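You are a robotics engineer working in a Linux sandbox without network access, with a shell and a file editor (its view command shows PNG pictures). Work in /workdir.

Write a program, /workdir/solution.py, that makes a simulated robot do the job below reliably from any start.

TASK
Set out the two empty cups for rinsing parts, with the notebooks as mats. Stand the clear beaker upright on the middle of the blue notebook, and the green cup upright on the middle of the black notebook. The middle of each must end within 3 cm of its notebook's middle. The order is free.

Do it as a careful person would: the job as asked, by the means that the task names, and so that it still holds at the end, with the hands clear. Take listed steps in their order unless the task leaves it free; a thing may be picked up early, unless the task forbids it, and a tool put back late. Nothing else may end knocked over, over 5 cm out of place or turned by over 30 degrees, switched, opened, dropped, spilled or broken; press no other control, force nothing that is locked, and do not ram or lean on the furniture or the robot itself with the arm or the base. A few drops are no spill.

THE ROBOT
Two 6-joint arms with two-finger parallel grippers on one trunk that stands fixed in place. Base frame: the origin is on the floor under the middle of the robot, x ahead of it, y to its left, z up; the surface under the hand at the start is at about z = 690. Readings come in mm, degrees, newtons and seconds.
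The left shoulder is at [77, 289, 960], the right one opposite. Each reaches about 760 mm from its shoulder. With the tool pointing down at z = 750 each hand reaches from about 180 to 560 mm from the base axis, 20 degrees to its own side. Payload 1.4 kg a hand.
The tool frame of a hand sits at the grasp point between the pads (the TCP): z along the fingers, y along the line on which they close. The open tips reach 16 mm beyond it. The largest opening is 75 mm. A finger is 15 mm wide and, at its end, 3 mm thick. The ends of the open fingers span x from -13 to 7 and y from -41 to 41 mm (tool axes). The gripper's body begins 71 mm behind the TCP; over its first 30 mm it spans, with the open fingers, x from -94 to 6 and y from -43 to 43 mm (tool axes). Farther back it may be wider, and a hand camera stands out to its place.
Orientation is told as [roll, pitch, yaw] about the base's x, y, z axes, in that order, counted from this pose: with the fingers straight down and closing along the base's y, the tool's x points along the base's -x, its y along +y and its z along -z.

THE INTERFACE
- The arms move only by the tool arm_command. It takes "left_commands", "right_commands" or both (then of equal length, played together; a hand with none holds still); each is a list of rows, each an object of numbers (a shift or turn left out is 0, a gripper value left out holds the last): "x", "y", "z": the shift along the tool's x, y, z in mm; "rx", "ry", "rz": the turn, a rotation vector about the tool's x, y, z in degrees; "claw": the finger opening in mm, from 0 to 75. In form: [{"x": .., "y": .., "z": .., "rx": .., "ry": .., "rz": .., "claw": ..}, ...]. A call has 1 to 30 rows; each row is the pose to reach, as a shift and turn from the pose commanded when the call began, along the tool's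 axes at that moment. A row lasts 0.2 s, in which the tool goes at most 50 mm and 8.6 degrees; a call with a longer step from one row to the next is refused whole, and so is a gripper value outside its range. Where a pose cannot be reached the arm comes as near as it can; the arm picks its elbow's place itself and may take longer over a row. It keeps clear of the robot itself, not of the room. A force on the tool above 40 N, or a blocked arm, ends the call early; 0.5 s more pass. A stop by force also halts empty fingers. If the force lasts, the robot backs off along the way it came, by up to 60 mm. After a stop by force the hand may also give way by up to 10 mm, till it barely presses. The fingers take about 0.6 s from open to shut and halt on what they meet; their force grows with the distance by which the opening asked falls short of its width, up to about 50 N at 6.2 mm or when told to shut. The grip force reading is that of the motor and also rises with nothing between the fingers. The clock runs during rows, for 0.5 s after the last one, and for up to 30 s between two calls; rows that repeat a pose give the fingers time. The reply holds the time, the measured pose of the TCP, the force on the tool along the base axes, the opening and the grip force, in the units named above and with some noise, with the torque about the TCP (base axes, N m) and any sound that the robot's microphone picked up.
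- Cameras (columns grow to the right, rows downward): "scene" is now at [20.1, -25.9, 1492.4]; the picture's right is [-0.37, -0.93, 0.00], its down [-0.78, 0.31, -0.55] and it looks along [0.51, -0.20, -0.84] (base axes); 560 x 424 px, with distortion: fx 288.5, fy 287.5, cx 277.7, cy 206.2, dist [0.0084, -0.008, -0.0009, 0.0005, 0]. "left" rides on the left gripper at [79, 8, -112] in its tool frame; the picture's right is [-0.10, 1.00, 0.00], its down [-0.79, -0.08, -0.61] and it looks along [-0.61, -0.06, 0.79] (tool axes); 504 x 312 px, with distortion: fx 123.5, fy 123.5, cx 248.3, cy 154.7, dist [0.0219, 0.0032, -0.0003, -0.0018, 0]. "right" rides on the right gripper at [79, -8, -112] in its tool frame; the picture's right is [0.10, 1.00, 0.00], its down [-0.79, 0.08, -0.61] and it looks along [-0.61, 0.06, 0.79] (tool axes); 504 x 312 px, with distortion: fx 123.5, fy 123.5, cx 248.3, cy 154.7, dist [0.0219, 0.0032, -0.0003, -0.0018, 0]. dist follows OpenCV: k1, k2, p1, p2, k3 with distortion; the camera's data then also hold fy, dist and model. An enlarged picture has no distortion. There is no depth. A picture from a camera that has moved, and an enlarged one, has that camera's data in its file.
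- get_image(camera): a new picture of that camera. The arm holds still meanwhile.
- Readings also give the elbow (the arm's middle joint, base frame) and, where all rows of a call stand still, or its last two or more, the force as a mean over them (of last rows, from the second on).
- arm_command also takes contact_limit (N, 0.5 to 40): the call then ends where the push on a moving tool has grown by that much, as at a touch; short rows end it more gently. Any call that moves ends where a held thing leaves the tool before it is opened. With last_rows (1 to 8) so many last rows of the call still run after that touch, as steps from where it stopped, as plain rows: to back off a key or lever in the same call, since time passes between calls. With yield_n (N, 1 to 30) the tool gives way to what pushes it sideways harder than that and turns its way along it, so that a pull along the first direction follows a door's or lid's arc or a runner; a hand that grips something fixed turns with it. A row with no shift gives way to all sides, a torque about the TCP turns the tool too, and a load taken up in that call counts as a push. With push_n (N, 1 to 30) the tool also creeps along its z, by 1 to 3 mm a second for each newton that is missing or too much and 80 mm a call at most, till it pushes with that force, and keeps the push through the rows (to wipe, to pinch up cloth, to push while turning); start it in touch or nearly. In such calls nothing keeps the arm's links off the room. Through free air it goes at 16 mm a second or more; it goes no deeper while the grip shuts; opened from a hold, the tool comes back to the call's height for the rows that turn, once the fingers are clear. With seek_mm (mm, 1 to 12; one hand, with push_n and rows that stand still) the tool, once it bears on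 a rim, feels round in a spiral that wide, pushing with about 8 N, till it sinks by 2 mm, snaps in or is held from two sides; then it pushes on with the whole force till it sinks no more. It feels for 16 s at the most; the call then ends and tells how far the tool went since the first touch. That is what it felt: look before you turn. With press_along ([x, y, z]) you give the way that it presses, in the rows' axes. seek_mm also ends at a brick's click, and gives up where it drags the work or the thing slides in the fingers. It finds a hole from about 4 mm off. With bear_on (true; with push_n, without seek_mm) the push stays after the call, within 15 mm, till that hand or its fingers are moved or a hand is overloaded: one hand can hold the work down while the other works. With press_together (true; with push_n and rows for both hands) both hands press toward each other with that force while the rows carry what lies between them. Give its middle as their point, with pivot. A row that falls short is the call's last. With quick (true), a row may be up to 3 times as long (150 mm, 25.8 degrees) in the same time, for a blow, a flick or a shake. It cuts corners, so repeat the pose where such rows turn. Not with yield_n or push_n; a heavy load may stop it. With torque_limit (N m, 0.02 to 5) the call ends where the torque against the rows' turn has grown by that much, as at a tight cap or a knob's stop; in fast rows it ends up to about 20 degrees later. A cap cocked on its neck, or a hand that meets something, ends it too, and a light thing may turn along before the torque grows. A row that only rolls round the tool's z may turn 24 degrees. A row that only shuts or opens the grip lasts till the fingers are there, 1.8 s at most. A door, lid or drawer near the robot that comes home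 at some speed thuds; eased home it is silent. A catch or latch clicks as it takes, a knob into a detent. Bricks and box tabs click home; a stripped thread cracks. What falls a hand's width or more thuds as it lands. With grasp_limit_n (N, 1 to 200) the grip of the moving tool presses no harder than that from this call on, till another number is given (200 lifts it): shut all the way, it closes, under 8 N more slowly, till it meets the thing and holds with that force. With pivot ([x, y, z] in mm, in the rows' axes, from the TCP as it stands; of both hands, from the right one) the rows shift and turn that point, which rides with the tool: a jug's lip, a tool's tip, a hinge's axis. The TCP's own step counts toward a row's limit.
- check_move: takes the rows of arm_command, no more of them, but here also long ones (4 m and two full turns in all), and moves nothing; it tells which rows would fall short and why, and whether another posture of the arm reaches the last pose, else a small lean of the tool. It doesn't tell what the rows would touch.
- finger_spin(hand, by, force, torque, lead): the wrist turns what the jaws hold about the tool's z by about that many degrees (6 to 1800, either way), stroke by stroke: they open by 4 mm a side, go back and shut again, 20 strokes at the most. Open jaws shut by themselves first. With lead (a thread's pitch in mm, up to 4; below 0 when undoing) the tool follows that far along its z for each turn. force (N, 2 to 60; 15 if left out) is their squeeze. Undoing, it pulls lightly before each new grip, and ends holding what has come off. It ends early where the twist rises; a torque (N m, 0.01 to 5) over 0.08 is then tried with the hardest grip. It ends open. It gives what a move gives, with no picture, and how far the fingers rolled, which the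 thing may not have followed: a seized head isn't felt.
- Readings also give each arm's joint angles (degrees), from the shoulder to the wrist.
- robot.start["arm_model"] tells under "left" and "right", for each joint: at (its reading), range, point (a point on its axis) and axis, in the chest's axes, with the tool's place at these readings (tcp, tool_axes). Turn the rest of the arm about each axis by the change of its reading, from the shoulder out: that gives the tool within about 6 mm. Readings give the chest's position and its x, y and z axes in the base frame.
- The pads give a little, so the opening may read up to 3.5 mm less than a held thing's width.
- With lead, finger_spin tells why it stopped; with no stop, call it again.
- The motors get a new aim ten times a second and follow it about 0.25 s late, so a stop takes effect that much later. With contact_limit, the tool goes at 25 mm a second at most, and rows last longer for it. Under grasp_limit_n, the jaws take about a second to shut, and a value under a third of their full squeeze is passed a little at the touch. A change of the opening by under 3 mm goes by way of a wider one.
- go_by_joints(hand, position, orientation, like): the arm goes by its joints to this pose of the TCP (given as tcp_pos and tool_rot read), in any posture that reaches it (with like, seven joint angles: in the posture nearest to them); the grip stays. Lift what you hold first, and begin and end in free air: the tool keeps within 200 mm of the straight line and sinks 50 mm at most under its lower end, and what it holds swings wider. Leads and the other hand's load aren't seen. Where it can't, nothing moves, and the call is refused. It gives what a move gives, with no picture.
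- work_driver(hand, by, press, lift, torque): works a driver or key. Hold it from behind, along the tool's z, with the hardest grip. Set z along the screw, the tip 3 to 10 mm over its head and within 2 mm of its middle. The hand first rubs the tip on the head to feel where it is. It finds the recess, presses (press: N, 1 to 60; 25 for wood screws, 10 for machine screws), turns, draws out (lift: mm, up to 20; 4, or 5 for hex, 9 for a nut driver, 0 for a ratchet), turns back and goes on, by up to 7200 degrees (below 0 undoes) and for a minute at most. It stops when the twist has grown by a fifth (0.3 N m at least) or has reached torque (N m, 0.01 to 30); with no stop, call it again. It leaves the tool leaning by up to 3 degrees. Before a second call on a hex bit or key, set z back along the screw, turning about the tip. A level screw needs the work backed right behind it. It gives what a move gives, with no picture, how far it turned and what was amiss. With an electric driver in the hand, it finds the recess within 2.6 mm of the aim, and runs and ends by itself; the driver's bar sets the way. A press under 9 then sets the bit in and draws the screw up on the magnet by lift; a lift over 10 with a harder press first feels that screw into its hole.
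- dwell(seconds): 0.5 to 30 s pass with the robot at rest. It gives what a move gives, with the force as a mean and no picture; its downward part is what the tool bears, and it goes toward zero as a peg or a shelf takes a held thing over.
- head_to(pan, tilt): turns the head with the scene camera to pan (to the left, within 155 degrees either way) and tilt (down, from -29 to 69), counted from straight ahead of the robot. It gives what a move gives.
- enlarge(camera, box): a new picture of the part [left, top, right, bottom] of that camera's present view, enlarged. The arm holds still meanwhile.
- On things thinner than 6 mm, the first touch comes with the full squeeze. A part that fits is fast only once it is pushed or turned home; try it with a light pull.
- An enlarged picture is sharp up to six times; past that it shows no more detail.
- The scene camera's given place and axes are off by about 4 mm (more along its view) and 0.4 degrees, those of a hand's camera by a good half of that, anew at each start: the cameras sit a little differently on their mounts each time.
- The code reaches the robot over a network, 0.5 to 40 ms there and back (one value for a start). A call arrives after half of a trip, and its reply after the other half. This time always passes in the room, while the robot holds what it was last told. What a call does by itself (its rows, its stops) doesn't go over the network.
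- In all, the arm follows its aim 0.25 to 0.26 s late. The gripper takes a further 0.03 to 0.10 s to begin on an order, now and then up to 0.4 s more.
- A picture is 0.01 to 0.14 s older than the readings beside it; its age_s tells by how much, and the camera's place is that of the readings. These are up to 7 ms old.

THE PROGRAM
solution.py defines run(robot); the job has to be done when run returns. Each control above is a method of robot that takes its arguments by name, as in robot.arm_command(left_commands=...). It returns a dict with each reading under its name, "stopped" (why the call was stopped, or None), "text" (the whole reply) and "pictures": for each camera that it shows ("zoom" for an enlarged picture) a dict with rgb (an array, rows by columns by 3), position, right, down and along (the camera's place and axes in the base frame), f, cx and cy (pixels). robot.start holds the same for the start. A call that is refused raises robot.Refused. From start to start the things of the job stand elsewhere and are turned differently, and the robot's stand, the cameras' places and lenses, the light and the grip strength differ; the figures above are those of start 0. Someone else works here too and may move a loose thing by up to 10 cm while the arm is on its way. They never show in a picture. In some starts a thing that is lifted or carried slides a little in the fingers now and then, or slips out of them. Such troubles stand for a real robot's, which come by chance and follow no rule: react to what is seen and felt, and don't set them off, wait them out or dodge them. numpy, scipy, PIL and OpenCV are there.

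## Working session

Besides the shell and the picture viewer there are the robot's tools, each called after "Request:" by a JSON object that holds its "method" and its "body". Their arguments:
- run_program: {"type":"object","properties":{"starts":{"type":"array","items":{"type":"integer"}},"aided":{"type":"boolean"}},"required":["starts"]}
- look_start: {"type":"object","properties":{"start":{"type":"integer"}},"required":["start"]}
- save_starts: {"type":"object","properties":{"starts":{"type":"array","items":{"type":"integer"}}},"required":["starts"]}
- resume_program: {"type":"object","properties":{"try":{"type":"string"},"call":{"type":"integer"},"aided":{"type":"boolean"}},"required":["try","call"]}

Start 0 reads:
t: 0.0
left_tcp_pos: [317.9, 104.2, 959.6]
left_tool_rot: [0.1, -0.5, -0.2]
left_wrist_force: [-0.2, 0.7, 0.7]
left_torque: [0.02, -0.01, 0.01]
left_finger_gap: 74.9
left_gripper_force: 0.0
left_joint angles: [33.1, 19.1, 0.0, 86.8, 73.8, 90.3, 32.9]
left_elbow: [148.9, 242.0, 1209.1]
right_tcp_pos: [321.5, -227.7, 979.7]
right_tool_rot: [0.5, -0.1, 0.0]
right_wrist_force: [0.3, 0.2, -0.5]
right_torque: [-0.03, 0.0, 0.01]
right_finger_gap: 74.9
right_gripper_force: 0.1
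right_joint angles: [13.1, 8.9, 0.0, 95.0, 75.9, 89.5, 13.0]
right_elbow: [119.2, -285.9, 1221.0]
chest position: [-0.2, -0.0, 960.2]
chest axes: [[1.0, -0.0002, 0.0], [0.0002, 1.0, 0.0], [0.0, 0.0, 1.0]]
head pan, tilt: [-21.4, 56.7]
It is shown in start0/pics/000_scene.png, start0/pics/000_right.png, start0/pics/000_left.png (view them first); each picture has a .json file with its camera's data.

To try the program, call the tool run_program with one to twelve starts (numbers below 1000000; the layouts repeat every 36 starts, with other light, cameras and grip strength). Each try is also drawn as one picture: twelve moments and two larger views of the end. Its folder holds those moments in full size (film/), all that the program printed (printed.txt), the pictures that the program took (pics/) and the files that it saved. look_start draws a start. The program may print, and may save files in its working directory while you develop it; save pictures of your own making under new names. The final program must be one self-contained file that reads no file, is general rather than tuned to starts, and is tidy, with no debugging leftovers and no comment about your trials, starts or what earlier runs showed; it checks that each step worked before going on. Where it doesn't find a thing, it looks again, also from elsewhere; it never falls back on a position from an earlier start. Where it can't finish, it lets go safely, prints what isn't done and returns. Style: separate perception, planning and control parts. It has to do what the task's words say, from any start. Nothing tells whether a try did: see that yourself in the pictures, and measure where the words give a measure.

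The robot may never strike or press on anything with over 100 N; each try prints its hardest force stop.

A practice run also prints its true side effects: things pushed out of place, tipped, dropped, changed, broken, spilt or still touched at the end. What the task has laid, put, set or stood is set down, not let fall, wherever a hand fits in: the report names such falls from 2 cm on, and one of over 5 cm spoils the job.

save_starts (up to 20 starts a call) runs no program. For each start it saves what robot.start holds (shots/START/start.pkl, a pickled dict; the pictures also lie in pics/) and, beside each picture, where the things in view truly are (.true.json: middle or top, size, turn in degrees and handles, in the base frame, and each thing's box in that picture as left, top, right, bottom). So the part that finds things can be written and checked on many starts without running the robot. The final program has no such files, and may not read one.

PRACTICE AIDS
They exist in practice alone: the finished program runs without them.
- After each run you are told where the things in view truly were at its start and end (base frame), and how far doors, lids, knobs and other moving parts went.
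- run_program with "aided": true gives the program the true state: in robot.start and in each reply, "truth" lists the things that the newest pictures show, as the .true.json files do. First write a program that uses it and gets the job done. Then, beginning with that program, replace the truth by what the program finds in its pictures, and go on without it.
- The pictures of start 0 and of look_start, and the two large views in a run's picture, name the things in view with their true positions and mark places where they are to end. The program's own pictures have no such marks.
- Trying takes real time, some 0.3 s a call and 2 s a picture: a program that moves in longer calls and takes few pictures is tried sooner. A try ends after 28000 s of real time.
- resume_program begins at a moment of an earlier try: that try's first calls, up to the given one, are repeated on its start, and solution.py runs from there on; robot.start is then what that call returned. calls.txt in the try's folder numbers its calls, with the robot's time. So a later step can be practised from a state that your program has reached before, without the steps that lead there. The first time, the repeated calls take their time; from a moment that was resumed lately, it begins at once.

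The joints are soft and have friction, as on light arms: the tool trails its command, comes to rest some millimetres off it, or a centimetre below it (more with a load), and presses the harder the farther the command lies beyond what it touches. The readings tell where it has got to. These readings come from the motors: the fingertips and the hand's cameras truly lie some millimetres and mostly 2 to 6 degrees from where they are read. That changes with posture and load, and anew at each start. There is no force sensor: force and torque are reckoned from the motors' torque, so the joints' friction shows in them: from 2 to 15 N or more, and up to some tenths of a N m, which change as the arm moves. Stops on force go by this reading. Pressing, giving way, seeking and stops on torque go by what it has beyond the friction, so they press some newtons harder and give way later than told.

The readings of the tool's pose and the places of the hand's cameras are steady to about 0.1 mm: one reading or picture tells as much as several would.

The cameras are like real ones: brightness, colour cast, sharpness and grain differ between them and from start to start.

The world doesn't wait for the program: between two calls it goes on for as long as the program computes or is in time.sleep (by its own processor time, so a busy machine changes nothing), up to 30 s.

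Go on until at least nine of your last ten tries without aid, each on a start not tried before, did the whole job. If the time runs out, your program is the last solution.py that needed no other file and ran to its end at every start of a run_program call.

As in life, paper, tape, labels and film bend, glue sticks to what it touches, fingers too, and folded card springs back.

```bash
cd /workdir; ls -laR . | head -50; cat start0/pics/*.json; nproc; python3 -V; pip list 2>/dev/null | head -50
```

```text
.:
total 16
drwxr-xr-x  4 agent agent 4096 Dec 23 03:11 .
drwxr-xr-x 22 root  root  4096 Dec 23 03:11 ..
drwxr-xr-x  2 agent agent 4096 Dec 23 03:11 pics
drwxr-xr-x  3 agent agent 4096 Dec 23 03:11 start0

./pics:
total 8
drwxr-xr-x 2 agent agent 4096 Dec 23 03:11 .
drwxr-xr-x 4 agent agent 4096 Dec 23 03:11 ..

./start0:
total 12
drwxr-xr-x 3 agent agent 4096 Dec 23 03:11 .
drwxr-xr-x 4 agent agent 4096 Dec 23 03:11 ..
drwxr-xr-x 2 agent agent 4096 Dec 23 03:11 pics

./start0/pics:
total 752
drwxr-xr-x 2 agent agent   4096 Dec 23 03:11 .
drwxr-xr-x 3 agent agent   4096 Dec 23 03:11 ..
-rw-r--r-- 1 agent agent    275 Jan  1  1970 000_left.json
-rw-r--r-- 1 agent agent 229133 Jan  1  1970 000_left.png
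-rw-r--r-- 1 agent agent    276 Jan  1  1970 000_right.json
-rw-r--r-- 1 agent agent 223852 Jan  1  1970 000_right.png
-rw-r--r-- 1 agent agent    273 Jan  1  1970 000_scene.json
-rw-r--r-- 1 agent agent 291519 Jan  1  1970 000_scene.png
{"position": [237.9, 111.9, 1071.5], "right": [0.1014, 0.9948, 0.002], "down": [0.7806, -0.0808, 0.6198], "along": [0.6168, -0.0612, -0.7848], "f": 123.5, "cx": 248.3, "cy": 154.7, "fy": 123.5, "dist": [0.0219, 0.0032, -0.0003, -0.0018, 0], "model": "radial", "age_s": 0.087}{"position": [241.4, -236.9, 1091.0], "right": [-0.0975, 0.9951, 0.0092], "down": [0.7858, 0.0713, 0.6145], "along": [0.6108, 0.0671, -0.7889], "f": 123.5, "cx": 248.3, "cy": 154.7, "fy": 123.5, "dist": [0.0219, 0.0032, -0.0003, -0.0018, 0], "model": "radial", "age_s": 0.117}{"position": [20.1, -25.9, 1492.4], "right": [-0.3653, -0.9309, 0.0], "down": [-0.7781, 0.3054, -0.5489], "along": [0.511, -0.2005, -0.8359], "f": 288.5, "cx": 277.7, "cy": 206.2, "fy": 287.5, "dist": [0.0084, -0.008, -0.0009, 0.0005, 0], "model": "radial", "age_s": 0.114}2
Python 3.13.15
```

View /workdir/start0/pics/000_scene.png

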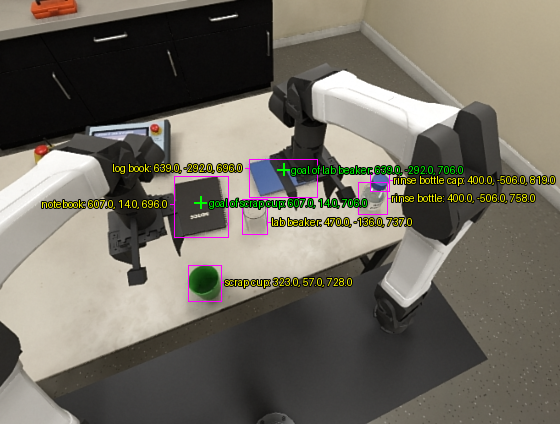

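View /workdir/start0/pics/000_right.png

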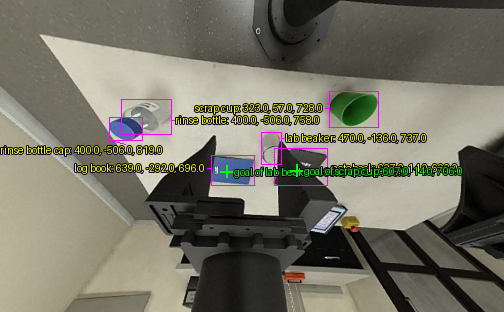

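View /workdir/start0/pics/000_left.png

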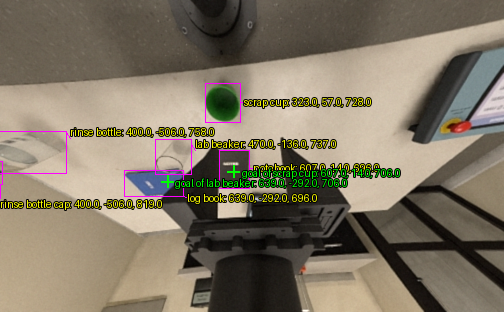

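Request:
{"method": "save_starts", "body": {"starts": [0,1,2,3,4,5,6,7,8,9,10,11,12,13,14,15,16,17,18,19]}}

```text
shots/0: start.pkl, pics/000_scene.true.json, pics/000_right.true.json, pics/000_left.true.json
shots/1: start.pkl, pics/000_scene.true.json, pics/000_right.true.json, pics/000_left.true.json
shots/2: start.pkl, pics/000_scene.true.json, pics/000_right.true.json, pics/000_left.true.json
shots/3: start.pkl, pics/000_scene.true.json, pics/000_right.true.json, pics/000_left.true.json
shots/4: start.pkl, pics/000_scene.true.json, pics/000_right.true.json, pics/000_left.true.json
shots/5: start.pkl, pics/000_scene.true.json, pics/000_right.true.json, pics/000_left.true.json
shots/6: start.pkl, pics/000_scene.true.json, pics/000_right.true.json, pics/000_left.true.json
shots/7: start.pkl, pics/000_scene.true.json, pics/000_right.true.json, pics/000_left.true.json
shots/8: start.pkl, pics/000_scene.true.json, pics/000_right.true.json, pics/000_left.true.json
shots/9: start.pkl, pics/000_scene.true.json, pics/000_right.true.json, pics/000_left.true.json
shots/10: start.pkl, pics/000_scene.true.json, pics/000_right.true.json, pics/000_left.true.json
shots/11: start.pkl, pics/000_scene.true.json, pics/000_right.true.json, pics/000_left.true.json
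shots/12: start.pkl, pics/000_scene.true.json, pics/000_right.true.json, pics/000_left.true.json
shots/13: start.pkl, pics/000_scene.true.json, pics/000_right.true.json, pics/000_left.true.json
shots/14: start.pkl, pics/000_scene.true.json, pics/000_right.true.json, pics/000_left.true.json
shots/15: start.pkl, pics/000_scene.true.json, pics/000_right.true.json, pics/000_left.true.json
shots/16: start.pkl, pics/000_scene.true.json, pics/000_right.true.json, pics/000_left.true.json
shots/17: start.pkl, pics/000_scene.true.json, pics/000_right.true.json, pics/000_left.true.json
shots/18: start.pkl, pics/000_scene.true.json, pics/000_right.true.json, pics/000_left.true.json
shots/19: start.pkl, pics/000_scene.true.json, pics/000_right.true.json, pics/000_left.true.json
```

```bash
cd /workdir; ls -R shots/0; cat shots/0/pics/*scene.true.json; python3 -c "
import pickle
d=pickle.load(open('shots/0/start.pkl','rb'))
for k,v in d.items():
    if k=='pictures':
        for c,p in v.items(): print(c,{a:(b if a!='rgb' else b.shape) for a,b in p.items()})
    else: print(k,v)
"; python3 -c "
import cv2,scipy,numpy;print(cv2.__version__,scipy.__version__,numpy.__version__)
import importlib
for m in ['torch','sklearn','matplotlib','mujoco','skimage','numba','jax']:
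    try: importlib.import_module(m); print(m,'ok')
    except Exception as e: print(m,'no')
"; free -g; which gcc g++ cc
```

```text
shots/0:
pics
start.pkl

shots/0/pics:
000_left.json
000_left.png
000_left.true.json
000_right.json
000_right.png
000_right.true.json
000_scene.json
000_scene.png
000_scene.true.json
{"time_s": 0.0, "things": [{"name": "lab beaker", "centre": [470.0, -136.0, 737.0], "size": [75.0, 71.0, 95.0], "yaw": 103.0, "tilt": 0, "foot_top_z": [690.0, 785.0], "box": [242, 199, 267, 234]}, {"name": "log book", "centre": [639.0, -292.0, 696.0], "size": [155.0, 210.0, 13.0], "yaw": 177.0, "tilt": 0, "foot_top_z": [690.0, 703.0], "box": [249, 159, 317, 197]}, {"name": "scrap cup", "centre": [323.0, 57.0, 728.0], "size": [80.0, 78.0, 75.0], "yaw": 20.0, "tilt": 0, "foot_top_z": [690.0, 765.0], "box": [188, 265, 221, 301]}, {"name": "notebook", "centre": [607.0, 14.0, 696.0], "size": [155.0, 210.0, 13.0], "yaw": 82.0, "tilt": 0, "foot_top_z": [690.0, 703.0], "box": [174, 176, 228, 237]}, {"name": "rinse bottle cap", "centre": [400.0, -506.0, 819.0], "size": [47.0, 47.0, 26.0], "yaw": -90.0, "tilt": 0, "foot_top_z": [806.0, 832.0], "box": [370, 173, 389, 191]}, {"name": "rinse bottle", "centre": [400.0, -506.0, 758.0], "size": [70.0, 70.0, 136.0], "yaw": -90.0, "tilt": 0, "foot_top_z": [690.0, 826.0], "box": [358, 182, 387, 214]}]}stopped None
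text t: 0.0
left_tcp_pos: [317.9, 104.2, 959.6]
left_tool_rot: [0.1, -0.5, -0.2]
left_wrist_force: [-0.2, 0.7, 0.7]
left_torque: [0.02, -0.01, 0.01]
left_finger_gap: 74.9
left_gripper_force: 0.0
left_joint angles: [33.1, 19.1, 0.0, 86.8, 73.8, 90.3, 32.9]
left_elbow: [148.9, 242.0, 1209.1]
right_tcp_pos: [321.5, -227.7, 979.7]
right_tool_rot: [0.5, -0.1, 0.0]
right_wrist_force: [0.3, 0.2, -0.5]
right_torque: [-0.03, 0.0, 0.01]
right_finger_gap: 74.9
right_gripper_force: 0.1
right_joint angles: [13.1, 8.9, 0.0, 95.0, 75.9, 89.5, 13.0]
right_elbow: [119.2, -285.9, 1221.0]
chest position: [-0.2, -0.0, 960.2]
chest axes: [[1.0, -0.0002, 0.0], [0.0002, 1.0, 0.0], [0.0, 0.0, 1.0]]
head pan, tilt: [-21.4, 56.7]
t 0.0
left_tcp_pos [317.9, 104.2, 959.6]
left_tool_rot [0.1, -0.5, -0.2]
left_wrist_force [-0.2, 0.7, 0.7]
left_torque [0.02, -0.01, 0.01]
left_finger_gap 74.9
left_gripper_force 0.0
left_joint angles [33.1, 19.1, 0.0, 86.8, 73.8, 90.3, 32.9]
left_elbow [148.9, 242.0, 1209.1]
right_tcp_pos [321.5, -227.7, 979.7]
right_tool_rot [0.5, -0.1, 0.0]
right_wrist_force [0.3, 0.2, -0.5]
right_torque [-0.03, 0.0, 0.01]
right_finger_gap 74.9
right_gripper_force 0.1
right_joint angles [13.1, 8.9, 0.0, 95.0, 75.9, 89.5, 13.0]
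right_elbow [119.2, -285.9, 1221.0]
chest position [-0.2, -0.0, 960.2]
chest axes [[1.0, -0.0002, 0.0], [0.0002, 1.0, 0.0], [0.0, 0.0, 1.0]]
head pan, tilt [-21.4, 56.7]
scene {'position': array([  20.1,  -25.9, 1492.4]), 'right': array([-0.3653, -0.9309,  0.    ]), 'down': array([-0.7781,  0.3054, -0.5489]), 'along': array([ 0.511 , -0.2005, -0.8359]), 'f': 288.5, 'cx': 277.7, 'cy': 206.2, 'fy': 287.5, 'dist': array([ 0.0084, -0.008 , -0.0009,  0.0005,  0.    ]), 'model': 'radial', 'age_s': 0.114, 'rgb': (424, 560, 3)}
right {'position': array([ 241.4, -236.9, 1091. ]), 'right': array([-0.0975,  0.9951,  0.0092]), 'down': array([0.7858, 0.0713, 0.6145]), 'along': array([ 0.6108,  0.0671, -0.7889]), 'f': 123.5, 'cx': 248.3, 'cy': 154.7, 'fy': 123.5, 'dist': array([ 0.0219,  0.0032, -0.0003, -0.0018,  0.    ]), 'model': 'radial', 'age_s': 0.117, 'rgb': (312, 504, 3)}
left {'position': array([ 237.9,  111.9, 1071.5]), 'right': array([0.1014, 0.9948, 0.002 ]), 'down': array([ 0.7806, -0.0808,  0.6198]), 'along': array([ 0.6168, -0.0612, -0.7848]), 'f': 123.5, 'cx': 248.3, 'cy': 154.7, 'fy': 123.5, 'dist': array([ 0.0219,  0.0032, -0.0003, -0.0018,  0.    ]), 'model': 'radial', 'age_s': 0.087, 'rgb': (312, 504, 3)}
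arm_model {'left': {'at': [33.12, 19.11, 0.0, 86.75, 73.76, 90.31, 32.94], 'range': [[-148.0, 173.0], [-88.0, 118.0], [0.0, 0.0], [2.0, 175.0], [-88.0, 88.0], [2.0, 178.0], [-118.0, 118.0]], 'point': [[60.0, 300.0, -40.9], [76.7, 289.1, 0.0], [76.7, 289.1, 0.0], [149.1, 241.8, 249.5], [360.2, 104.1, 240.2], [393.7, 82.3, 166.5], [361.0, 103.9, 130.9]], 'axis': [[0.0, 0.0, -1.0], [0.5464, 0.8375, 0.0], [0.0, 0.0, 0.0], [0.5464, 0.8375, 0.0], [0.5464, 0.8375, 0.0], [0.8375, -0.5464, 0.0066], [-0.0085, -0.0009, 1.0]], 'slides': [False, False, False, False, False, False, False], 'tcp': [318.1, 104.1, -0.5], 'tool_axes': [[-1.0, 0.0031, -0.0085], [0.0031, 1.0, 0.0009], [0.0085, 0.0009, -1.0]]}, 'right': {'at': [13.09, 8.95, 0.0, 94.97, 75.91, 89.51, 13.04], 'range': [[-148.0, 173.0], [-88.0, 118.0], [0.0, 0.0], [2.0, 175.0], [-88.0, 88.0], [2.0, 178.0], [-118.0, 118.0]], 'point': [[60.0, -300.0, -40.9], [79.5, -295.4, 0.0], [79.5, -295.4, 0.0], [119.5, -286.2, 260.8], [365.1, -229.0, 260.1], [403.8, -220.1, 186.2], [365.4, -228.7, 150.8]], 'axis': [[0.0, 0.0, 1.0], [-0.2264, 0.974, 0.0], [0.0, 0.0, 0.0], [-0.2264, 0.974, 0.0], [-0.2264, 0.974, 0.0], [-0.974, -0.2264, -0.003], [0.001, 0.009, -1.0]], 'slides': [False, False, False, False, False, False, False], 'tcp': [321.5, -227.6, 19.8], 'tool_axes': [[-1.0, -0.0008, -0.001], [-0.0008, 1.0, 0.009], [0.001, 0.009, -1.0]]}}
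4.12.0 1.16.1 2.3.5
torch no
sklearn no
matplotlib no
mujoco ok
skimage no
numba no
jax no
               total        used        free      shared  buff/cache   available
Mem:               3           0           3           0           0           3
Swap:              0           0           0which: no gcc in (/usr/local/sbin:/usr/local/bin:/usr/sbin:/usr/bin:/sbin:/bin)
which: no g++ in (/usr/local/sbin:/usr/local/bin:/usr/sbin:/usr/bin:/sbin:/bin)
which: no cc in (/usr/local/sbin:/usr/local/bin:/usr/sbin:/usr/bin:/sbin:/bin)
```

Request:
{"method": "save_starts", "body": {"starts": [20,21,22,23,24,25,26,27,28,29,30,31,32,33,34,35,36,37,38,39]}}

```text
shots/20: start.pkl, pics/000_scene.true.json, pics/000_right.true.json, pics/000_left.true.json
shots/21: start.pkl, pics/000_scene.true.json, pics/000_right.true.json, pics/000_left.true.json
shots/22: start.pkl, pics/000_scene.true.json, pics/000_right.true.json, pics/000_left.true.json
shots/23: start.pkl, pics/000_scene.true.json, pics/000_right.true.json, pics/000_left.true.json
shots/24: start.pkl, pics/000_scene.true.json, pics/000_right.true.json, pics/000_left.true.json
shots/25: start.pkl, pics/000_scene.true.json, pics/000_right.true.json, pics/000_left.true.json
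shots/26: start.pkl, pics/000_scene.true.json, pics/000_right.true.json, pics/000_left.true.json
shots/27: start.pkl, pics/000_scene.true.json, pics/000_right.true.json, pics/000_left.true.json
shots/28: start.pkl, pics/000_scene.true.json, pics/000_right.true.json, pics/000_left.true.json
shots/29: start.pkl, pics/000_scene.true.json, pics/000_right.true.json, pics/000_left.true.json
shots/30: start.pkl, pics/000_scene.true.json, pics/000_right.true.json, pics/000_left.true.json
shots/31: start.pkl, pics/000_scene.true.json, pics/000_right.true.json, pics/000_left.true.json
shots/32: start.pkl, pics/000_scene.true.json, pics/000_right.true.json, pics/000_left.true.json
shots/33: start.pkl, pics/000_scene.true.json, pics/000_right.true.json, pics/000_left.true.json
shots/34: start.pkl, pics/000_scene.true.json, pics/000_right.true.json, pics/000_left.true.json
shots/35: start.pkl, pics/000_scene.true.json, pics/000_right.true.json, pics/000_left.true.json
shots/36: start.pkl, pics/000_scene.true.json, pics/000_right.true.json, pics/000_left.true.json
shots/37: start.pkl, pics/000_scene.true.json, pics/000_right.true.json, pics/000_left.true.json
shots/38: start.pkl, pics/000_scene.true.json, pics/000_right.true.json, pics/000_left.true.json
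shots/39: start.pkl, pics/000_scene.true.json, pics/000_right.true.json, pics/000_left.true.json
```

```bash
cd /workdir; mkdir -p dev; cat > dev/lst.py <<'E'
import pickle,json,glob,numpy as np,cv2
for s in range(40):
    d=pickle.load(open(f'shots/{s}/start.pkl','rb'))
    T={}
    for f in glob.glob(f'shots/{s}/pics/*.true.json'):
        for t in json.load(open(f))['things']: T[t['name']]=t
    print(s,d['left_tcp_pos'],d['right_tcp_pos'],d['head pan, tilt'],d['chest position'],d['pictures']['scene']['f'])
    for n in sorted(T):
        t=T[n]; print('    ',n,t['centre'],t['size'],t['yaw'],t['foot_top_z'])
for k in range(4):
    ims=[pickle.load(open(f'shots/{s}/start.pkl','rb'))['pictures']['scene']['rgb'] for s in range(k*9,k*9+9)]
    m=np.vstack([np.hstack(ims[i*3:i*3+3]) for i in range(3)])
    cv2.imwrite(f'dev/m{k}.png',m[:,:,::-1])
E
python3 dev/lst.py
```

```text
0 [317.9, 104.2, 959.6] [321.5, -227.7, 979.7] [-21.4, 56.7] [-0.2, -0.0, 960.2] 288.5
     lab beaker [470.0, -136.0, 737.0] [75.0, 71.0, 95.0] 103.0 [690.0, 785.0]
     log book [639.0, -292.0, 696.0] [155.0, 210.0, 13.0] 177.0 [690.0, 703.0]
     notebook [607.0, 14.0, 696.0] [155.0, 210.0, 13.0] 82.0 [690.0, 703.0]
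     rinse bottle [400.0, -506.0, 758.0] [70.0, 70.0, 136.0] -90.0 [690.0, 826.0]
     rinse bottle cap [400.0, -506.0, 819.0] [47.0, 47.0, 26.0] -90.0 [806.0, 832.0]
     scrap cup [323.0, 57.0, 728.0] [80.0, 78.0, 75.0] 20.0 [690.0, 765.0]
1 [324.8, 78.2, 916.9] [316.6, -231.7, 945.9] [-2.4, 56.8] [-0.1, -0.1, 960.0] 269.8
     lab beaker [400.0, -139.0, 737.0] [75.0, 71.0, 95.0] -137.0 [690.0, 785.0]
     log book [718.0, -320.0, 696.0] [155.0, 210.0, 13.0] 83.0 [690.0, 703.0]
     notebook [579.0, 4.0, 696.0] [155.0, 210.0, 13.0] -20.0 [690.0, 703.0]
     rinse bottle [500.0, -542.0, 758.0] [70.0, 70.0, 136.0] -90.0 [690.0, 826.0]
     rinse bottle cap [500.0, -542.0, 819.0] [47.0, 47.0, 26.0] -90.0 [806.0, 832.0]
     scrap cup [408.0, 7.0, 728.0] [80.0, 78.0, 75.0] 9.0 [690.0, 765.0]
2 [332.0, 44.3, 885.2] [321.0, -228.2, 1002.4] [-12.6, 68.8] [-0.1, 0.1, 959.9] 237.2
     lab beaker [396.0, -302.0, 737.0] [75.0, 71.0, 95.0] -135.0 [690.0, 785.0]
     log book [631.0, -346.0, 696.0] [155.0, 210.0, 13.0] -70.0 [690.0, 703.0]
     notebook [542.0, 68.0, 696.0] [155.0, 210.0, 13.0] 7.0 [690.0, 703.0]
     rinse bottle [450.0, -468.0, 758.0] [70.0, 70.0, 136.0] -90.0 [690.0, 826.0]
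     rinse bottle cap [450.0, -468.0, 819.0] [47.0, 47.0, 26.0] -90.0 [806.0, 832.0]
     scrap cup [359.0, 130.0, 728.0] [80.0, 78.0, 75.0] -169.0 [690.0, 765.0]
3 [312.1, 120.6, 954.2] [280.6, -179.2, 1002.7] [2.7, 53.5] [0.1, 0.2, 959.9] 304.9
     lab beaker [421.0, -154.0, 737.0] [75.0, 71.0, 95.0] 105.0 [690.0, 785.0]
     log book [628.0, -235.0, 696.0] [155.0, 210.0, 13.0] 98.0 [690.0, 703.0]
     notebook [655.0, 168.0, 696.0] [155.0, 210.0, 13.0] 44.0 [690.0, 703.0]
     rinse bottle [500.0, -469.0, 758.0] [70.0, 70.0, 136.0] -90.0 [690.0, 826.0]
     rinse bottle cap [500.0, -469.0, 819.0] [47.0, 47.0, 26.0] -90.0 [806.0, 832.0]
     scrap cup [439.0, -27.0, 728.0] [80.0, 78.0, 75.0] 41.0 [690.0, 765.0]
4 [273.5, 6.6, 885.8] [297.6, -258.7, 977.4] [-0.4, 57.5] [-0.0, -0.0, 959.8] 283.1
     lab beaker [337.0, -207.0, 737.0] [75.0, 71.0, 95.0] 175.0 [690.0, 785.0]
     log book [647.0, -350.0, 696.0] [155.0, 210.0, 13.0] -11.0 [690.0, 703.0]
     notebook [659.0, -32.0, 696.0] [155.0, 210.0, 13.0] -141.0 [690.0, 703.0]
     rinse bottle [450.0, -514.0, 758.0] [70.0, 70.0, 136.0] -90.0 [690.0, 826.0]
     rinse bottle cap [450.0, -514.0, 819.0] [47.0, 47.0, 26.0] -90.0 [806.0, 832.0]
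     scrap cup [390.0, -89.0, 728.0] [80.0, 78.0, 75.0] -110.0 [690.0, 765.0]
5 [329.1, 49.9, 886.3] [372.1, -262.0, 956.4] [10.8, 60.6] [0.1, 0.2, 960.0] 259.8
     lab beaker [360.0, -265.0, 737.0] [75.0, 71.0, 95.0] 58.0 [690.0, 785.0]
     log book [664.0, -179.0, 696.0] [155.0, 210.0, 13.0] -118.0 [690.0, 703.0]
     notebook [594.0, 200.0, 696.0] [155.0, 210.0, 13.0] -21.0 [690.0, 703.0]
     rinse bottle [400.0, -437.0, 758.0] [70.0, 70.0, 136.0] -90.0 [690.0, 826.0]
     rinse bottle cap [400.0, -437.0, 819.0] [47.0, 47.0, 26.0] -90.0 [806.0, 832.0]
     scrap cup [348.0, -69.0, 728.0] [80.0, 78.0, 75.0] 5.0 [690.0, 765.0]
6 [307.5, 132.4, 1002.7] [264.3, -458.4, 1008.5] [-14.1, 68.8] [-0.2, 0.1, 960.1] 238.3
     lab beaker [438.0, -98.0, 737.0] [75.0, 71.0, 95.0] 102.0 [690.0, 785.0]
     log book [619.0, -133.0, 696.0] [155.0, 210.0, 13.0] 91.0 [690.0, 703.0]
     notebook [619.0, 93.0, 696.0] [155.0, 210.0, 13.0] -19.0 [690.0, 703.0]
     rinse bottle [385.0, -370.0, 758.0] [70.0, 70.0, 136.0] -90.0 [690.0, 826.0]
     rinse bottle cap [385.0, -370.0, 819.0] [47.0, 47.0, 26.0] -90.0 [806.0, 832.0]
     scrap cup [353.0, 169.0, 728.0] [80.0, 78.0, 75.0] 109.0 [690.0, 765.0]
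7 [288.0, 171.5, 1012.0] [304.4, -137.0, 986.1] [-7.0, 67.1] [-0.0, 0.1, 959.9] 243.6
     lab beaker [330.0, -51.0, 737.0] [75.0, 71.0, 95.0] -45.0 [690.0, 785.0]
     log book [654.0, -110.0, 696.0] [155.0, 210.0, 13.0] -110.0 [690.0, 703.0]
     notebook [579.0, 142.0, 696.0] [155.0, 210.0, 13.0] -21.0 [690.0, 703.0]
     rinse bottle [400.0, -380.0, 758.0] [70.0, 70.0, 136.0] -90.0 [690.0, 826.0]
     rinse bottle cap [400.0, -380.0, 819.0] [47.0, 47.0, 26.0] -90.0 [806.0, 832.0]
     scrap cup [335.0, 164.0, 728.0] [80.0, 78.0, 75.0] 117.0 [690.0, 765.0]
8 [263.8, 65.2, 987.4] [355.0, -227.9, 942.1] [-13.8, 61.5] [0.1, -0.0, 960.2] 244.6
     lab beaker [361.0, -214.0, 737.0] [75.0, 71.0, 95.0] -96.0 [690.0, 785.0]
     log book [527.0, -194.0, 696.0] [155.0, 210.0, 13.0] 180.0 [690.0, 703.0]
     notebook [618.0, 112.0, 696.0] [155.0, 210.0, 13.0] 163.0 [690.0, 703.0]
     rinse bottle [400.0, -441.0, 758.0] [70.0, 70.0, 136.0] -90.0 [690.0, 826.0]
     rinse bottle cap [400.0, -441.0, 819.0] [47.0, 47.0, 26.0] -90.0 [806.0, 832.0]
     scrap cup [445.0, 104.0, 728.0] [80.0, 78.0, 75.0] 66.0 [690.0, 765.0]
9 [382.4, 100.5, 885.8] [405.9, -196.5, 913.5] [-21.3, 59.9] [-0.1, 0.1, 960.0] 231.6
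     lab beaker [394.0, -47.0, 737.0] [75.0, 71.0, 95.0] -179.0 [690.0, 785.0]
     log book [491.0, -274.0, 696.0] [155.0, 210.0, 13.0] -84.0 [690.0, 703.0]
     notebook [612.0, 150.0, 696.0] [155.0, 210.0, 13.0] -25.0 [690.0, 703.0]
     rinse bottle [450.0, -420.0, 758.0] [70.0, 70.0, 136.0] -90.0 [690.0, 826.0]
     rinse bottle cap [450.0, -420.0, 819.0] [47.0, 47.0, 26.0] -90.0 [806.0, 832.0]
     scrap cup [395.0, 81.0, 728.0] [80.0, 78.0, 75.0] -60.0 [690.0, 765.0]
10 [292.9, 261.8, 983.4] [331.1, -29.2, 885.3] [8.0, 67.3] [-0.0, -0.1, 959.9] 240.0
     lab beaker [423.0, 101.0, 737.0] [75.0, 71.0, 95.0] -111.0 [690.0, 785.0]
     log book [639.0, -129.0, 696.0] [155.0, 210.0, 13.0] 109.0 [690.0, 703.0]
     notebook [639.0, 287.0, 696.0] [155.0, 210.0, 13.0] 171.0 [690.0, 703.0]
     rinse bottle [450.0, -291.0, 758.0] [70.0, 70.0, 136.0] -90.0 [690.0, 826.0]
     rinse bottle cap [450.0, -291.0, 819.0] [47.0, 47.0, 26.0] -90.0 [806.0, 832.0]
     scrap cup [391.0, 302.0, 728.0] [80.0, 78.0, 75.0] -51.0 [690.0, 765.0]
11 [325.3, 71.5, 935.2] [301.4, -141.2, 1010.4] [-0.1, 68.5] [0.0, -0.0, 960.1] 257.7
     lab beaker [365.0, -193.0, 737.0] [75.0, 71.0, 95.0] 159.0 [690.0, 785.0]
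     log book [625.0, -242.0, 696.0] [155.0, 210.0, 13.0] -68.0 [690.0, 703.0]
     notebook [544.0, 114.0, 696.0] [155.0, 210.0, 13.0] 59.0 [690.0, 703.0]
     rinse bottle [400.0, -404.0, 758.0] [70.0, 70.0, 136.0] -90.0 [690.0, 826.0]
     rinse bottle cap [400.0, -404.0, 819.0] [47.0, 47.0, 26.0] -90.0 [806.0, 832.0]
     scrap cup [345.0, 85.0, 728.0] [80.0, 78.0, 75.0] -123.0 [690.0, 765.0]
12 [273.4, 11.5, 967.4] [270.0, -287.0, 990.1] [-2.5, 56.3] [0.1, -0.0, 959.9] 244.9
     lab beaker [284.0, -142.0, 737.0] [75.0, 71.0, 95.0] 5.0 [690.0, 785.0]
     log book [512.0, -337.0, 696.0] [155.0, 210.0, 13.0] 84.0 [690.0, 703.0]
     notebook [604.0, -98.0, 696.0] [155.0, 210.0, 13.0] -29.0 [690.0, 703.0]
     rinse bottle [400.0, -551.0, 758.0] [70.0, 70.0, 136.0] -90.0 [690.0, 826.0]
     rinse bottle cap [400.0, -551.0, 819.0] [47.0, 47.0, 26.0] -90.0 [806.0, 832.0]
     scrap cup [399.0, -129.0, 728.0] [80.0, 78.0, 75.0] 98.0 [690.0, 765.0]
13 [318.6, 101.9, 941.3] [390.6, -237.6, 916.6] [-7.9, 54.4] [-0.0, 0.1, 960.0] 275.9
     lab beaker [507.0, -185.0, 737.0] [75.0, 71.0, 95.0] -21.0 [690.0, 785.0]
     log book [730.0, -249.0, 696.0] [155.0, 210.0, 13.0] -36.0 [690.0, 703.0]
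     notebook [670.0, 19.0, 696.0] [155.0, 210.0, 13.0] 98.0 [690.0, 703.0]
     rinse bottle [450.0, -454.0, 758.0] [70.0, 70.0, 136.0] -90.0 [690.0, 826.0]
     rinse bottle cap [450.0, -454.0, 819.0] [47.0, 47.0, 26.0] -90.0 [806.0, 832.0]
     scrap cup [424.0, 85.0, 728.0] [80.0, 78.0, 75.0] 117.0 [690.0, 765.0]
14 [368.5, 141.7, 905.6] [338.1, -203.4, 962.8] [-1.5, 57.6] [0.1, -0.0, 960.1] 302.5
     lab beaker [395.0, -142.0, 737.0] [75.0, 71.0, 95.0] 167.0 [690.0, 785.0]
     log book [690.0, -175.0, 696.0] [155.0, 210.0, 13.0] 7.0 [690.0, 703.0]
     notebook [670.0, 113.0, 696.0] [155.0, 210.0, 13.0] 145.0 [690.0, 703.0]
     rinse bottle [500.0, -430.0, 758.0] [70.0, 70.0, 136.0] -90.0 [690.0, 826.0]
     rinse bottle cap [500.0, -430.0, 819.0] [47.0, 47.0, 26.0] -90.0 [806.0, 832.0]
     scrap cup [424.0, 12.0, 728.0] [80.0, 78.0, 75.0] 56.0 [690.0, 765.0]
15 [362.4, 159.3, 947.7] [261.2, -76.9, 1012.1] [-7.5, 52.2] [0.2, -0.2, 959.8] 277.6
     lab beaker [399.0, -2.0, 737.0] [75.0, 71.0, 95.0] -157.0 [690.0, 785.0]
     log book [627.0, -176.0, 696.0] [155.0, 210.0, 13.0] -67.0 [690.0, 703.0]
     notebook [613.0, 105.0, 696.0] [155.0, 210.0, 13.0] -5.0 [690.0, 703.0]
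     rinse bottle [450.0, -319.0, 758.0] [70.0, 70.0, 136.0] -90.0 [690.0, 826.0]
     rinse bottle cap [450.0, -319.0, 819.0] [47.0, 47.0, 26.0] -90.0 [806.0, 832.0]
     scrap cup [399.0, 259.0, 728.0] [80.0, 78.0, 75.0] -38.0 [690.0, 765.0]
16 [304.6, 289.6, 992.6] [328.7, -51.0, 908.7] [-0.6, 57.1] [-0.0, -0.3, 959.9] 273.6
     lab beaker [367.0, 115.0, 737.0] [75.0, 71.0, 95.0] 68.0 [690.0, 785.0]
     log book [607.0, 30.0, 696.0] [155.0, 210.0, 13.0] -86.0 [690.0, 703.0]
     notebook [526.0, 245.0, 696.0] [155.0, 210.0, 13.0] 4.0 [690.0, 703.0]
     rinse bottle [400.0, -201.0, 758.0] [70.0, 70.0, 136.0] -90.0 [690.0, 826.0]
     rinse bottle cap [400.0, -201.0, 819.0] [47.0, 47.0, 26.0] -90.0 [806.0, 832.0]
     scrap cup [354.0, 230.0, 728.0] [80.0, 78.0, 75.0] 113.0 [690.0, 765.0]
17 [328.1, 266.2, 938.3] [271.8, -4.8, 885.7] [19.4, 62.1] [0.1, -0.0, 959.9] 289.4
     lab beaker [313.0, -35.0, 737.0] [75.0, 71.0, 95.0] -15.0 [690.0, 785.0]
     log book [517.0, -10.0, 696.0] [155.0, 210.0, 13.0] 167.0 [690.0, 703.0]
     notebook [601.0, 290.0, 696.0] [155.0, 210.0, 13.0] 156.0 [690.0, 703.0]
     rinse bottle [400.0, -217.0, 758.0] [70.0, 70.0, 136.0] -90.0 [690.0, 826.0]
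     rinse bottle cap [400.0, -217.0, 819.0] [47.0, 47.0, 26.0] -90.0 [806.0, 832.0]
     scrap cup [308.0, 352.0, 728.0] [80.0, 78.0, 75.0] -18.0 [690.0, 765.0]
18 [289.4, 165.7, 993.6] [326.4, -65.1, 912.4] [5.9, 59.3] [-0.1, 0.0, 959.9] 296.9
     lab beaker [355.0, 18.0, 737.0] [75.0, 71.0, 95.0] -12.0 [690.0, 785.0]
     log book [657.0, -111.0, 696.0] [155.0, 210.0, 13.0] -137.0 [690.0, 703.0]
     notebook [640.0, 303.0, 696.0] [155.0, 210.0, 13.0] 15.0 [690.0, 703.0]
     rinse bottle [487.0, -320.0, 758.0] [70.0, 70.0, 136.0] -90.0 [690.0, 826.0]
     rinse bottle cap [487.0, -320.0, 819.0] [47.0, 47.0, 26.0] -90.0 [806.0, 832.0]
     scrap cup [441.0, 183.0, 728.0] [80.0, 78.0, 75.0] 69.0 [690.0, 765.0]
19 [261.5, 79.4, 999.9] [301.4, -141.1, 982.1] [8.2, 60.6] [0.3, 0.0, 959.9] 262.1
     lab beaker [323.0, -49.0, 737.0] [75.0, 71.0, 95.0] 175.0 [690.0, 785.0]
     log book [577.0, -210.0, 696.0] [155.0, 210.0, 13.0] 146.0 [690.0, 703.0]
     notebook [619.0, 90.0, 696.0] [155.0, 210.0, 13.0] 47.0 [690.0, 703.0]
     rinse bottle [400.0, -410.0, 758.0] [70.0, 70.0, 136.0] -90.0 [690.0, 826.0]
     rinse bottle cap [400.0, -410.0, 819.0] [47.0, 47.0, 26.0] -90.0 [806.0, 832.0]
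     scrap cup [391.0, 124.0, 728.0] [80.0, 78.0, 75.0] 118.0 [690.0, 765.0]
20 [288.7, 270.4, 937.1] [295.7, -407.9, 976.8] [28.5, 54.2] [-0.0, 0.1, 959.8] 274.9
     lab beaker [424.0, -57.0, 737.0] [75.0, 71.0, 95.0] -147.0 [690.0, 785.0]
     log book [601.0, -62.0, 696.0] [155.0, 210.0, 13.0] -84.0 [690.0, 703.0]
     notebook [684.0, 331.0, 696.0] [155.0, 210.0, 13.0] 148.0 [690.0, 703.0]
     rinse bottle [450.0, -256.0, 758.0] [70.0, 70.0, 136.0] -90.0 [690.0, 826.0]
     rinse bottle cap [450.0, -256.0, 819.0] [47.0, 47.0, 26.0] -90.0 [806.0, 832.0]
     scrap cup [429.0, 334.0, 728.0] [80.0, 78.0, 75.0] -119.0 [690.0, 765.0]
21 [366.0, 148.4, 946.6] [303.3, -136.7, 1013.9] [7.1, 62.3] [-0.1, 0.0, 959.9] 238.3
     lab beaker [398.0, -248.0, 737.0] [75.0, 71.0, 95.0] -93.0 [690.0, 785.0]
     log book [617.0, -184.0, 696.0] [155.0, 210.0, 13.0] -142.0 [690.0, 703.0]
     notebook [594.0, 138.0, 696.0] [155.0, 210.0, 13.0] -23.0 [690.0, 703.0]
     rinse bottle [419.0, -420.0, 758.0] [70.0, 70.0, 136.0] -90.0 [690.0, 826.0]
     rinse bottle cap [419.0, -420.0, 819.0] [47.0, 47.0, 26.0] -90.0 [806.0, 832.0]
     scrap cup [394.0, 138.0, 728.0] [80.0, 78.0, 75.0] 4.0 [690.0, 765.0]
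22 [322.8, 83.8, 911.5] [340.5, -197.6, 955.9] [-19.1, 58.1] [-0.0, -0.0, 960.0] 258.6
     lab beaker [354.0, -139.0, 737.0] [75.0, 71.0, 95.0] -109.0 [690.0, 785.0]
     log book [576.0, -231.0, 696.0] [155.0, 210.0, 13.0] 179.0 [690.0, 703.0]
     notebook [636.0, 25.0, 696.0] [155.0, 210.0, 13.0] 151.0 [690.0, 703.0]
     rinse bottle [400.0, -479.0, 758.0] [70.0, 70.0, 136.0] -90.0 [690.0, 826.0]
     rinse bottle cap [400.0, -479.0, 819.0] [47.0, 47.0, 26.0] -90.0 [806.0, 832.0]
     scrap cup [343.0, 25.0, 728.0] [80.0, 78.0, 75.0] -36.0 [690.0, 765.0]
23 [328.1, 286.2, 908.9] [391.7, -415.3, 923.5] [1.1, 66.5] [0.0, 0.2, 960.0] 260.7
     lab beaker [397.0, 80.0, 737.0] [75.0, 71.0, 95.0] -40.0 [690.0, 785.0]
     log book [709.0, 134.0, 696.0] [155.0, 210.0, 13.0] 48.0 [690.0, 703.0]
     notebook [720.0, 410.0, 696.0] [155.0, 210.0, 13.0] 138.0 [690.0, 703.0]
     rinse bottle [500.0, -182.0, 758.0] [70.0, 70.0, 136.0] -90.0 [690.0, 826.0]
     rinse bottle cap [500.0, -182.0, 819.0] [47.0, 47.0, 26.0] -90.0 [806.0, 832.0]
     scrap cup [396.0, 217.0, 728.0] [80.0, 78.0, 75.0] 120.0 [690.0, 765.0]
24 [355.2, 283.1, 966.9] [272.7, -21.8, 920.6] [7.9, 64.5] [-0.0, -0.1, 960.0] 240.7
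     lab beaker [382.0, 78.0, 737.0] [75.0, 71.0, 95.0] -51.0 [690.0, 785.0]
     log book [565.0, -51.0, 696.0] [155.0, 210.0, 13.0] 23.0 [690.0, 703.0]
     notebook [676.0, 183.0, 696.0] [155.0, 210.0, 13.0] -95.0 [690.0, 703.0]
     rinse bottle [450.0, -230.0, 758.0] [70.0, 70.0, 136.0] -90.0 [690.0, 826.0]
     rinse bottle cap [450.0, -230.0, 819.0] [47.0, 47.0, 26.0] -90.0 [806.0, 832.0]
     scrap cup [482.0, 363.0, 728.0] [80.0, 78.0, 75.0] 57.0 [690.0, 765.0]
25 [304.7, 252.2, 983.6] [366.7, -463.6, 953.2] [14.1, 64.6] [-0.1, -0.1, 960.0] 272.4
     lab beaker [395.0, -1.0, 737.0] [75.0, 71.0, 95.0] -107.0 [690.0, 785.0]
     log book [572.0, -129.0, 696.0] [155.0, 210.0, 13.0] 152.0 [690.0, 703.0]
     notebook [612.0, 307.0, 696.0] [155.0, 210.0, 13.0] -175.0 [690.0, 703.0]
     rinse bottle [388.0, -320.0, 758.0] [70.0, 70.0, 136.0] -90.0 [690.0, 826.0]
     rinse bottle cap [388.0, -320.0, 819.0] [47.0, 47.0, 26.0] -90.0 [806.0, 832.0]
     scrap cup [383.0, 236.0, 728.0] [80.0, 78.0, 75.0] -77.0 [690.0, 765.0]
26 [307.0, 134.3, 1010.7] [404.7, -251.3, 924.1] [-8.4, 54.2] [0.0, -0.1, 960.1] 290.7
     lab beaker [374.0, -204.0, 737.0] [75.0, 71.0, 95.0] 115.0 [690.0, 785.0]
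     log book [665.0, -192.0, 696.0] [155.0, 210.0, 13.0] -34.0 [690.0, 703.0]
     notebook [695.0, 42.0, 696.0] [155.0, 210.0, 13.0] 95.0 [690.0, 703.0]
     rinse bottle [450.0, -357.0, 758.0] [70.0, 70.0, 136.0] -90.0 [690.0, 826.0]
     rinse bottle cap [450.0, -357.0, 819.0] [47.0, 47.0, 26.0] -90.0 [806.0, 832.0]
     scrap cup [348.0, 168.0, 728.0] [80.0, 78.0, 75.0] 2.0 [690.0, 765.0]
27 [332.2, 215.3, 998.6] [373.1, -449.3, 884.5] [23.8, 54.2] [-0.0, 0.0, 960.0] 236.5
     lab beaker [364.0, 27.0, 737.0] [75.0, 71.0, 95.0] 128.0 [690.0, 785.0]
     log book [695.0, -107.0, 696.0] [155.0, 210.0, 13.0] -115.0 [690.0, 703.0]
     notebook [634.0, 362.0, 696.0] [155.0, 210.0, 13.0] 142.0 [690.0, 703.0]
     rinse bottle [450.0, -233.0, 758.0] [70.0, 70.0, 136.0] -90.0 [690.0, 826.0]
     rinse bottle cap [450.0, -233.0, 819.0] [47.0, 47.0, 26.0] -90.0 [806.0, 832.0]
     scrap cup [430.0, 262.0, 728.0] [80.0, 78.0, 75.0] -126.0 [690.0, 765.0]
28 [346.6, 191.4, 934.6] [364.1, -149.9, 945.3] [2.9, 52.4] [-0.0, -0.1, 960.1] 257.3
     lab beaker [351.0, -118.0, 737.0] [75.0, 71.0, 95.0] 82.0 [690.0, 785.0]
     log book [649.0, -151.0, 696.0] [155.0, 210.0, 13.0] 131.0 [690.0, 703.0]
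     notebook [535.0, 344.0, 696.0] [155.0, 210.0, 13.0] 89.0 [690.0, 703.0]
     rinse bottle [450.0, -274.0, 758.0] [70.0, 70.0, 136.0] -90.0 [690.0, 826.0]
     rinse bottle cap [450.0, -274.0, 819.0] [47.0, 47.0, 26.0] -90.0 [806.0, 832.0]
     scrap cup [435.0, 66.0, 728.0] [80.0, 78.0, 75.0] -49.0 [690.0, 765.0]
29 [305.8, 250.2, 986.3] [395.7, -414.8, 879.8] [8.2, 57.3] [-0.2, 0.1, 959.9] 267.0
     lab beaker [421.0, 0.0, 737.0] [75.0, 71.0, 95.0] 5.0 [690.0, 785.0]
     log book [626.0, 63.0, 696.0] [155.0, 210.0, 13.0] 18.0 [690.0, 703.0]
     notebook [550.0, 412.0, 696.0] [155.0, 210.0, 13.0] -84.0 [690.0, 703.0]
     rinse bottle [450.0, -155.0, 758.0] [70.0, 70.0, 136.0] -90.0 [690.0, 826.0]
     rinse bottle cap [450.0, -155.0, 819.0] [47.0, 47.0, 26.0] -90.0 [806.0, 832.0]
     scrap cup [343.0, 287.0, 728.0] [80.0, 78.0, 75.0] 5.0 [690.0, 765.0]
30 [378.8, 104.9, 885.5] [298.8, -257.1, 984.6] [6.1, 53.9] [-0.2, 0.1, 960.2] 261.0
     lab beaker [410.0, -176.0, 737.0] [75.0, 71.0, 95.0] 138.0 [690.0, 785.0]
     log book [777.0, -338.0, 696.0] [155.0, 210.0, 13.0] 173.0 [690.0, 703.0]
     notebook [680.0, -20.0, 696.0] [155.0, 210.0, 13.0] 178.0 [690.0, 703.0]
     rinse bottle [500.0, -526.0, 758.0] [70.0, 70.0, 136.0] -90.0 [690.0, 826.0]
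     rinse bottle cap [500.0, -526.0, 819.0] [47.0, 47.0, 26.0] -90.0 [806.0, 832.0]
     scrap cup [419.0, 38.0, 728.0] [80.0, 78.0, 75.0] -78.0 [690.0, 765.0]
31 [305.0, 251.2, 957.4] [268.5, -46.4, 951.2] [-3.4, 49.6] [-0.0, 0.0, 960.0] 282.1
     lab beaker [414.0, 82.0, 737.0] [75.0, 71.0, 95.0] -125.0 [690.0, 785.0]
     log book [649.0, -24.0, 696.0] [155.0, 210.0, 13.0] 113.0 [690.0, 703.0]
     notebook [659.0, 242.0, 696.0] [155.0, 210.0, 13.0] -91.0 [690.0, 703.0]
     rinse bottle [450.0, -319.0, 758.0] [70.0, 70.0, 136.0] -90.0 [690.0, 826.0]
     rinse bottle cap [450.0, -319.0, 819.0] [47.0, 47.0, 26.0] -90.0 [806.0, 832.0]
     scrap cup [439.0, 283.0, 728.0] [80.0, 78.0, 75.0] -97.0 [690.0, 765.0]
32 [359.7, 164.3, 908.9] [279.0, -440.9, 1000.9] [7.7, 61.6] [0.0, -0.1, 959.8] 273.3
     lab beaker [433.0, -110.0, 737.0] [75.0, 71.0, 95.0] -30.0 [690.0, 785.0]
     log book [630.0, -189.0, 696.0] [155.0, 210.0, 13.0] -102.0 [690.0, 703.0]
     notebook [631.0, 269.0, 696.0] [155.0, 210.0, 13.0] 51.0 [690.0, 703.0]
     rinse bottle [450.0, -327.0, 758.0] [70.0, 70.0, 136.0] -90.0 [690.0, 826.0]
     rinse bottle cap [450.0, -327.0, 819.0] [47.0, 47.0, 26.0] -90.0 [806.0, 832.0]
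     scrap cup [381.0, 251.0, 728.0] [80.0, 78.0, 75.0] -124.0 [690.0, 765.0]
33 [323.0, 226.4, 989.3] [328.4, -56.4, 885.6] [21.5, 67.5] [0.0, 0.0, 960.0] 272.0
     lab beaker [410.0, 51.0, 737.0] [75.0, 71.0, 95.0] 164.0 [690.0, 785.0]
     log book [687.0, -110.0, 696.0] [155.0, 210.0, 13.0] 91.0 [690.0, 703.0]
     notebook [652.0, 76.0, 696.0] [155.0, 210.0, 13.0] 87.0 [690.0, 703.0]
     rinse bottle [483.0, -320.0, 758.0] [70.0, 70.0, 136.0] -90.0 [690.0, 826.0]
     rinse bottle cap [483.0, -320.0, 819.0] [47.0, 47.0, 26.0] -90.0 [806.0, 832.0]
     scrap cup [470.0, 275.0, 728.0] [80.0, 78.0, 75.0] 128.0 [690.0, 765.0]
34 [281.8, 376.7, 961.5] [270.8, 23.1, 886.8] [16.7, 51.9] [0.2, -0.0, 960.0] 255.2
     lab beaker [366.0, 146.0, 737.0] [75.0, 71.0, 95.0] 32.0 [690.0, 785.0]
     log book [623.0, 56.0, 696.0] [155.0, 210.0, 13.0] 109.0 [690.0, 703.0]
     notebook [685.0, 367.0, 696.0] [155.0, 210.0, 13.0] -87.0 [690.0, 703.0]
     rinse bottle [450.0, -184.0, 758.0] [70.0, 70.0, 136.0] -90.0 [690.0, 826.0]
     rinse bottle cap [450.0, -184.0, 819.0] [47.0, 47.0, 26.0] -90.0 [806.0, 832.0]
     scrap cup [427.0, 410.0, 728.0] [80.0, 78.0, 75.0] -92.0 [690.0, 765.0]
35 [333.8, 23.6, 886.7] [291.5, -265.1, 1012.0] [-35.2, 62.8] [-0.0, 0.0, 960.1] 258.6
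     lab beaker [477.0, -209.0, 737.0] [75.0, 71.0, 95.0] 12.0 [690.0, 785.0]
     log book [617.0, -359.0, 696.0] [155.0, 210.0, 13.0] 89.0 [690.0, 703.0]
     notebook [726.0, -95.0, 696.0] [155.0, 210.0, 13.0] -84.0 [690.0, 703.0]
     rinse bottle cap [500.0, -595.0, 819.0] [47.0, 47.0, 26.0] -90.0 [806.0, 832.0]
     scrap cup [409.0, -52.0, 728.0] [80.0, 78.0, 75.0] -77.0 [690.0, 765.0]
36 [320.4, 93.4, 926.1] [344.0, -241.3, 939.4] [-8.8, 65.6] [0.1, -0.1, 959.9] 251.1
     lab beaker [470.0, -136.0, 737.0] [75.0, 71.0, 95.0] 103.0 [690.0, 785.0]
     log book [639.0, -292.0, 696.0] [155.0, 210.0, 13.0] 177.0 [690.0, 703.0]
     notebook [607.0, 14.0, 696.0] [155.0, 210.0, 13.0] 82.0 [690.0, 703.0]
     rinse bottle [400.0, -506.0, 758.0] [70.0, 70.0, 136.0] -90.0 [690.0, 826.0]
     rinse bottle cap [400.0, -506.0, 819.0] [47.0, 47.0, 26.0] -90.0 [806.0, 832.0]
     scrap cup [323.0, 57.0, 728.0] [80.0, 78.0, 75.0] 20.0 [690.0, 765.0]
37 [271.3, 34.3, 935.8] [311.1, -239.4, 987.8] [-25.3, 54.8] [0.0, -0.1, 960.1] 293.5
     lab beaker [400.0, -139.0, 737.0] [75.0, 71.0, 95.0] -137.0 [690.0, 785.0]
     log book [718.0, -320.0, 696.0] [155.0, 210.0, 13.0] 83.0 [690.0, 703.0]
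     notebook [579.0, 4.0, 696.0] [155.0, 210.0, 13.0] -20.0 [690.0, 703.0]
     rinse bottle [500.0, -542.0, 758.0] [70.0, 70.0, 136.0] -90.0 [690.0, 826.0]
     rinse bottle cap [500.0, -542.0, 819.0] [47.0, 47.0, 26.0] -90.0 [806.0, 832.0]
     scrap cup [408.0, 7.0, 728.0] [80.0, 78.0, 75.0] 9.0 [690.0, 765.0]
38 [331.0, 38.9, 886.2] [331.2, -212.8, 980.9] [-11.7, 54.3] [-0.0, 0.0, 960.0] 264.0
     lab beaker [396.0, -302.0, 737.0] [75.0, 71.0, 95.0] -135.0 [690.0, 785.0]
     log book [631.0, -346.0, 696.0] [155.0, 210.0, 13.0] -70.0 [690.0, 703.0]
     notebook [542.0, 68.0, 696.0] [155.0, 210.0, 13.0] 7.0 [690.0, 703.0]
     rinse bottle [450.0, -468.0, 758.0] [70.0, 70.0, 136.0] -90.0 [690.0, 826.0]
     rinse bottle cap [450.0, -468.0, 819.0] [47.0, 47.0, 26.0] -90.0 [806.0, 832.0]
     scrap cup [359.0, 130.0, 728.0] [80.0, 78.0, 75.0] -169.0 [690.0, 765.0]
39 [320.0, 90.1, 958.7] [298.2, -145.6, 1005.9] [6.8, 55.0] [0.2, 0.0, 959.8] 296.6
     lab beaker [421.0, -154.0, 737.0] [75.0, 71.0, 95.0] 105.0 [690.0, 785.0]
     log book [628.0, -235.0, 696.0] [155.0, 210.0, 13.0] 98.0 [690.0, 703.0]
     notebook [655.0, 168.0, 696.0] [155.0, 210.0, 13.0] 44.0 [690.0, 703.0]
     rinse bottle cap [500.0, -469.0, 819.0] [47.0, 47.0, 26.0] -90.0 [806.0, 832.0]
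     scrap cup [439.0, -27.0, 728.0] [80.0, 78.0, 75.0] 41.0 [690.0, 765.0]
```

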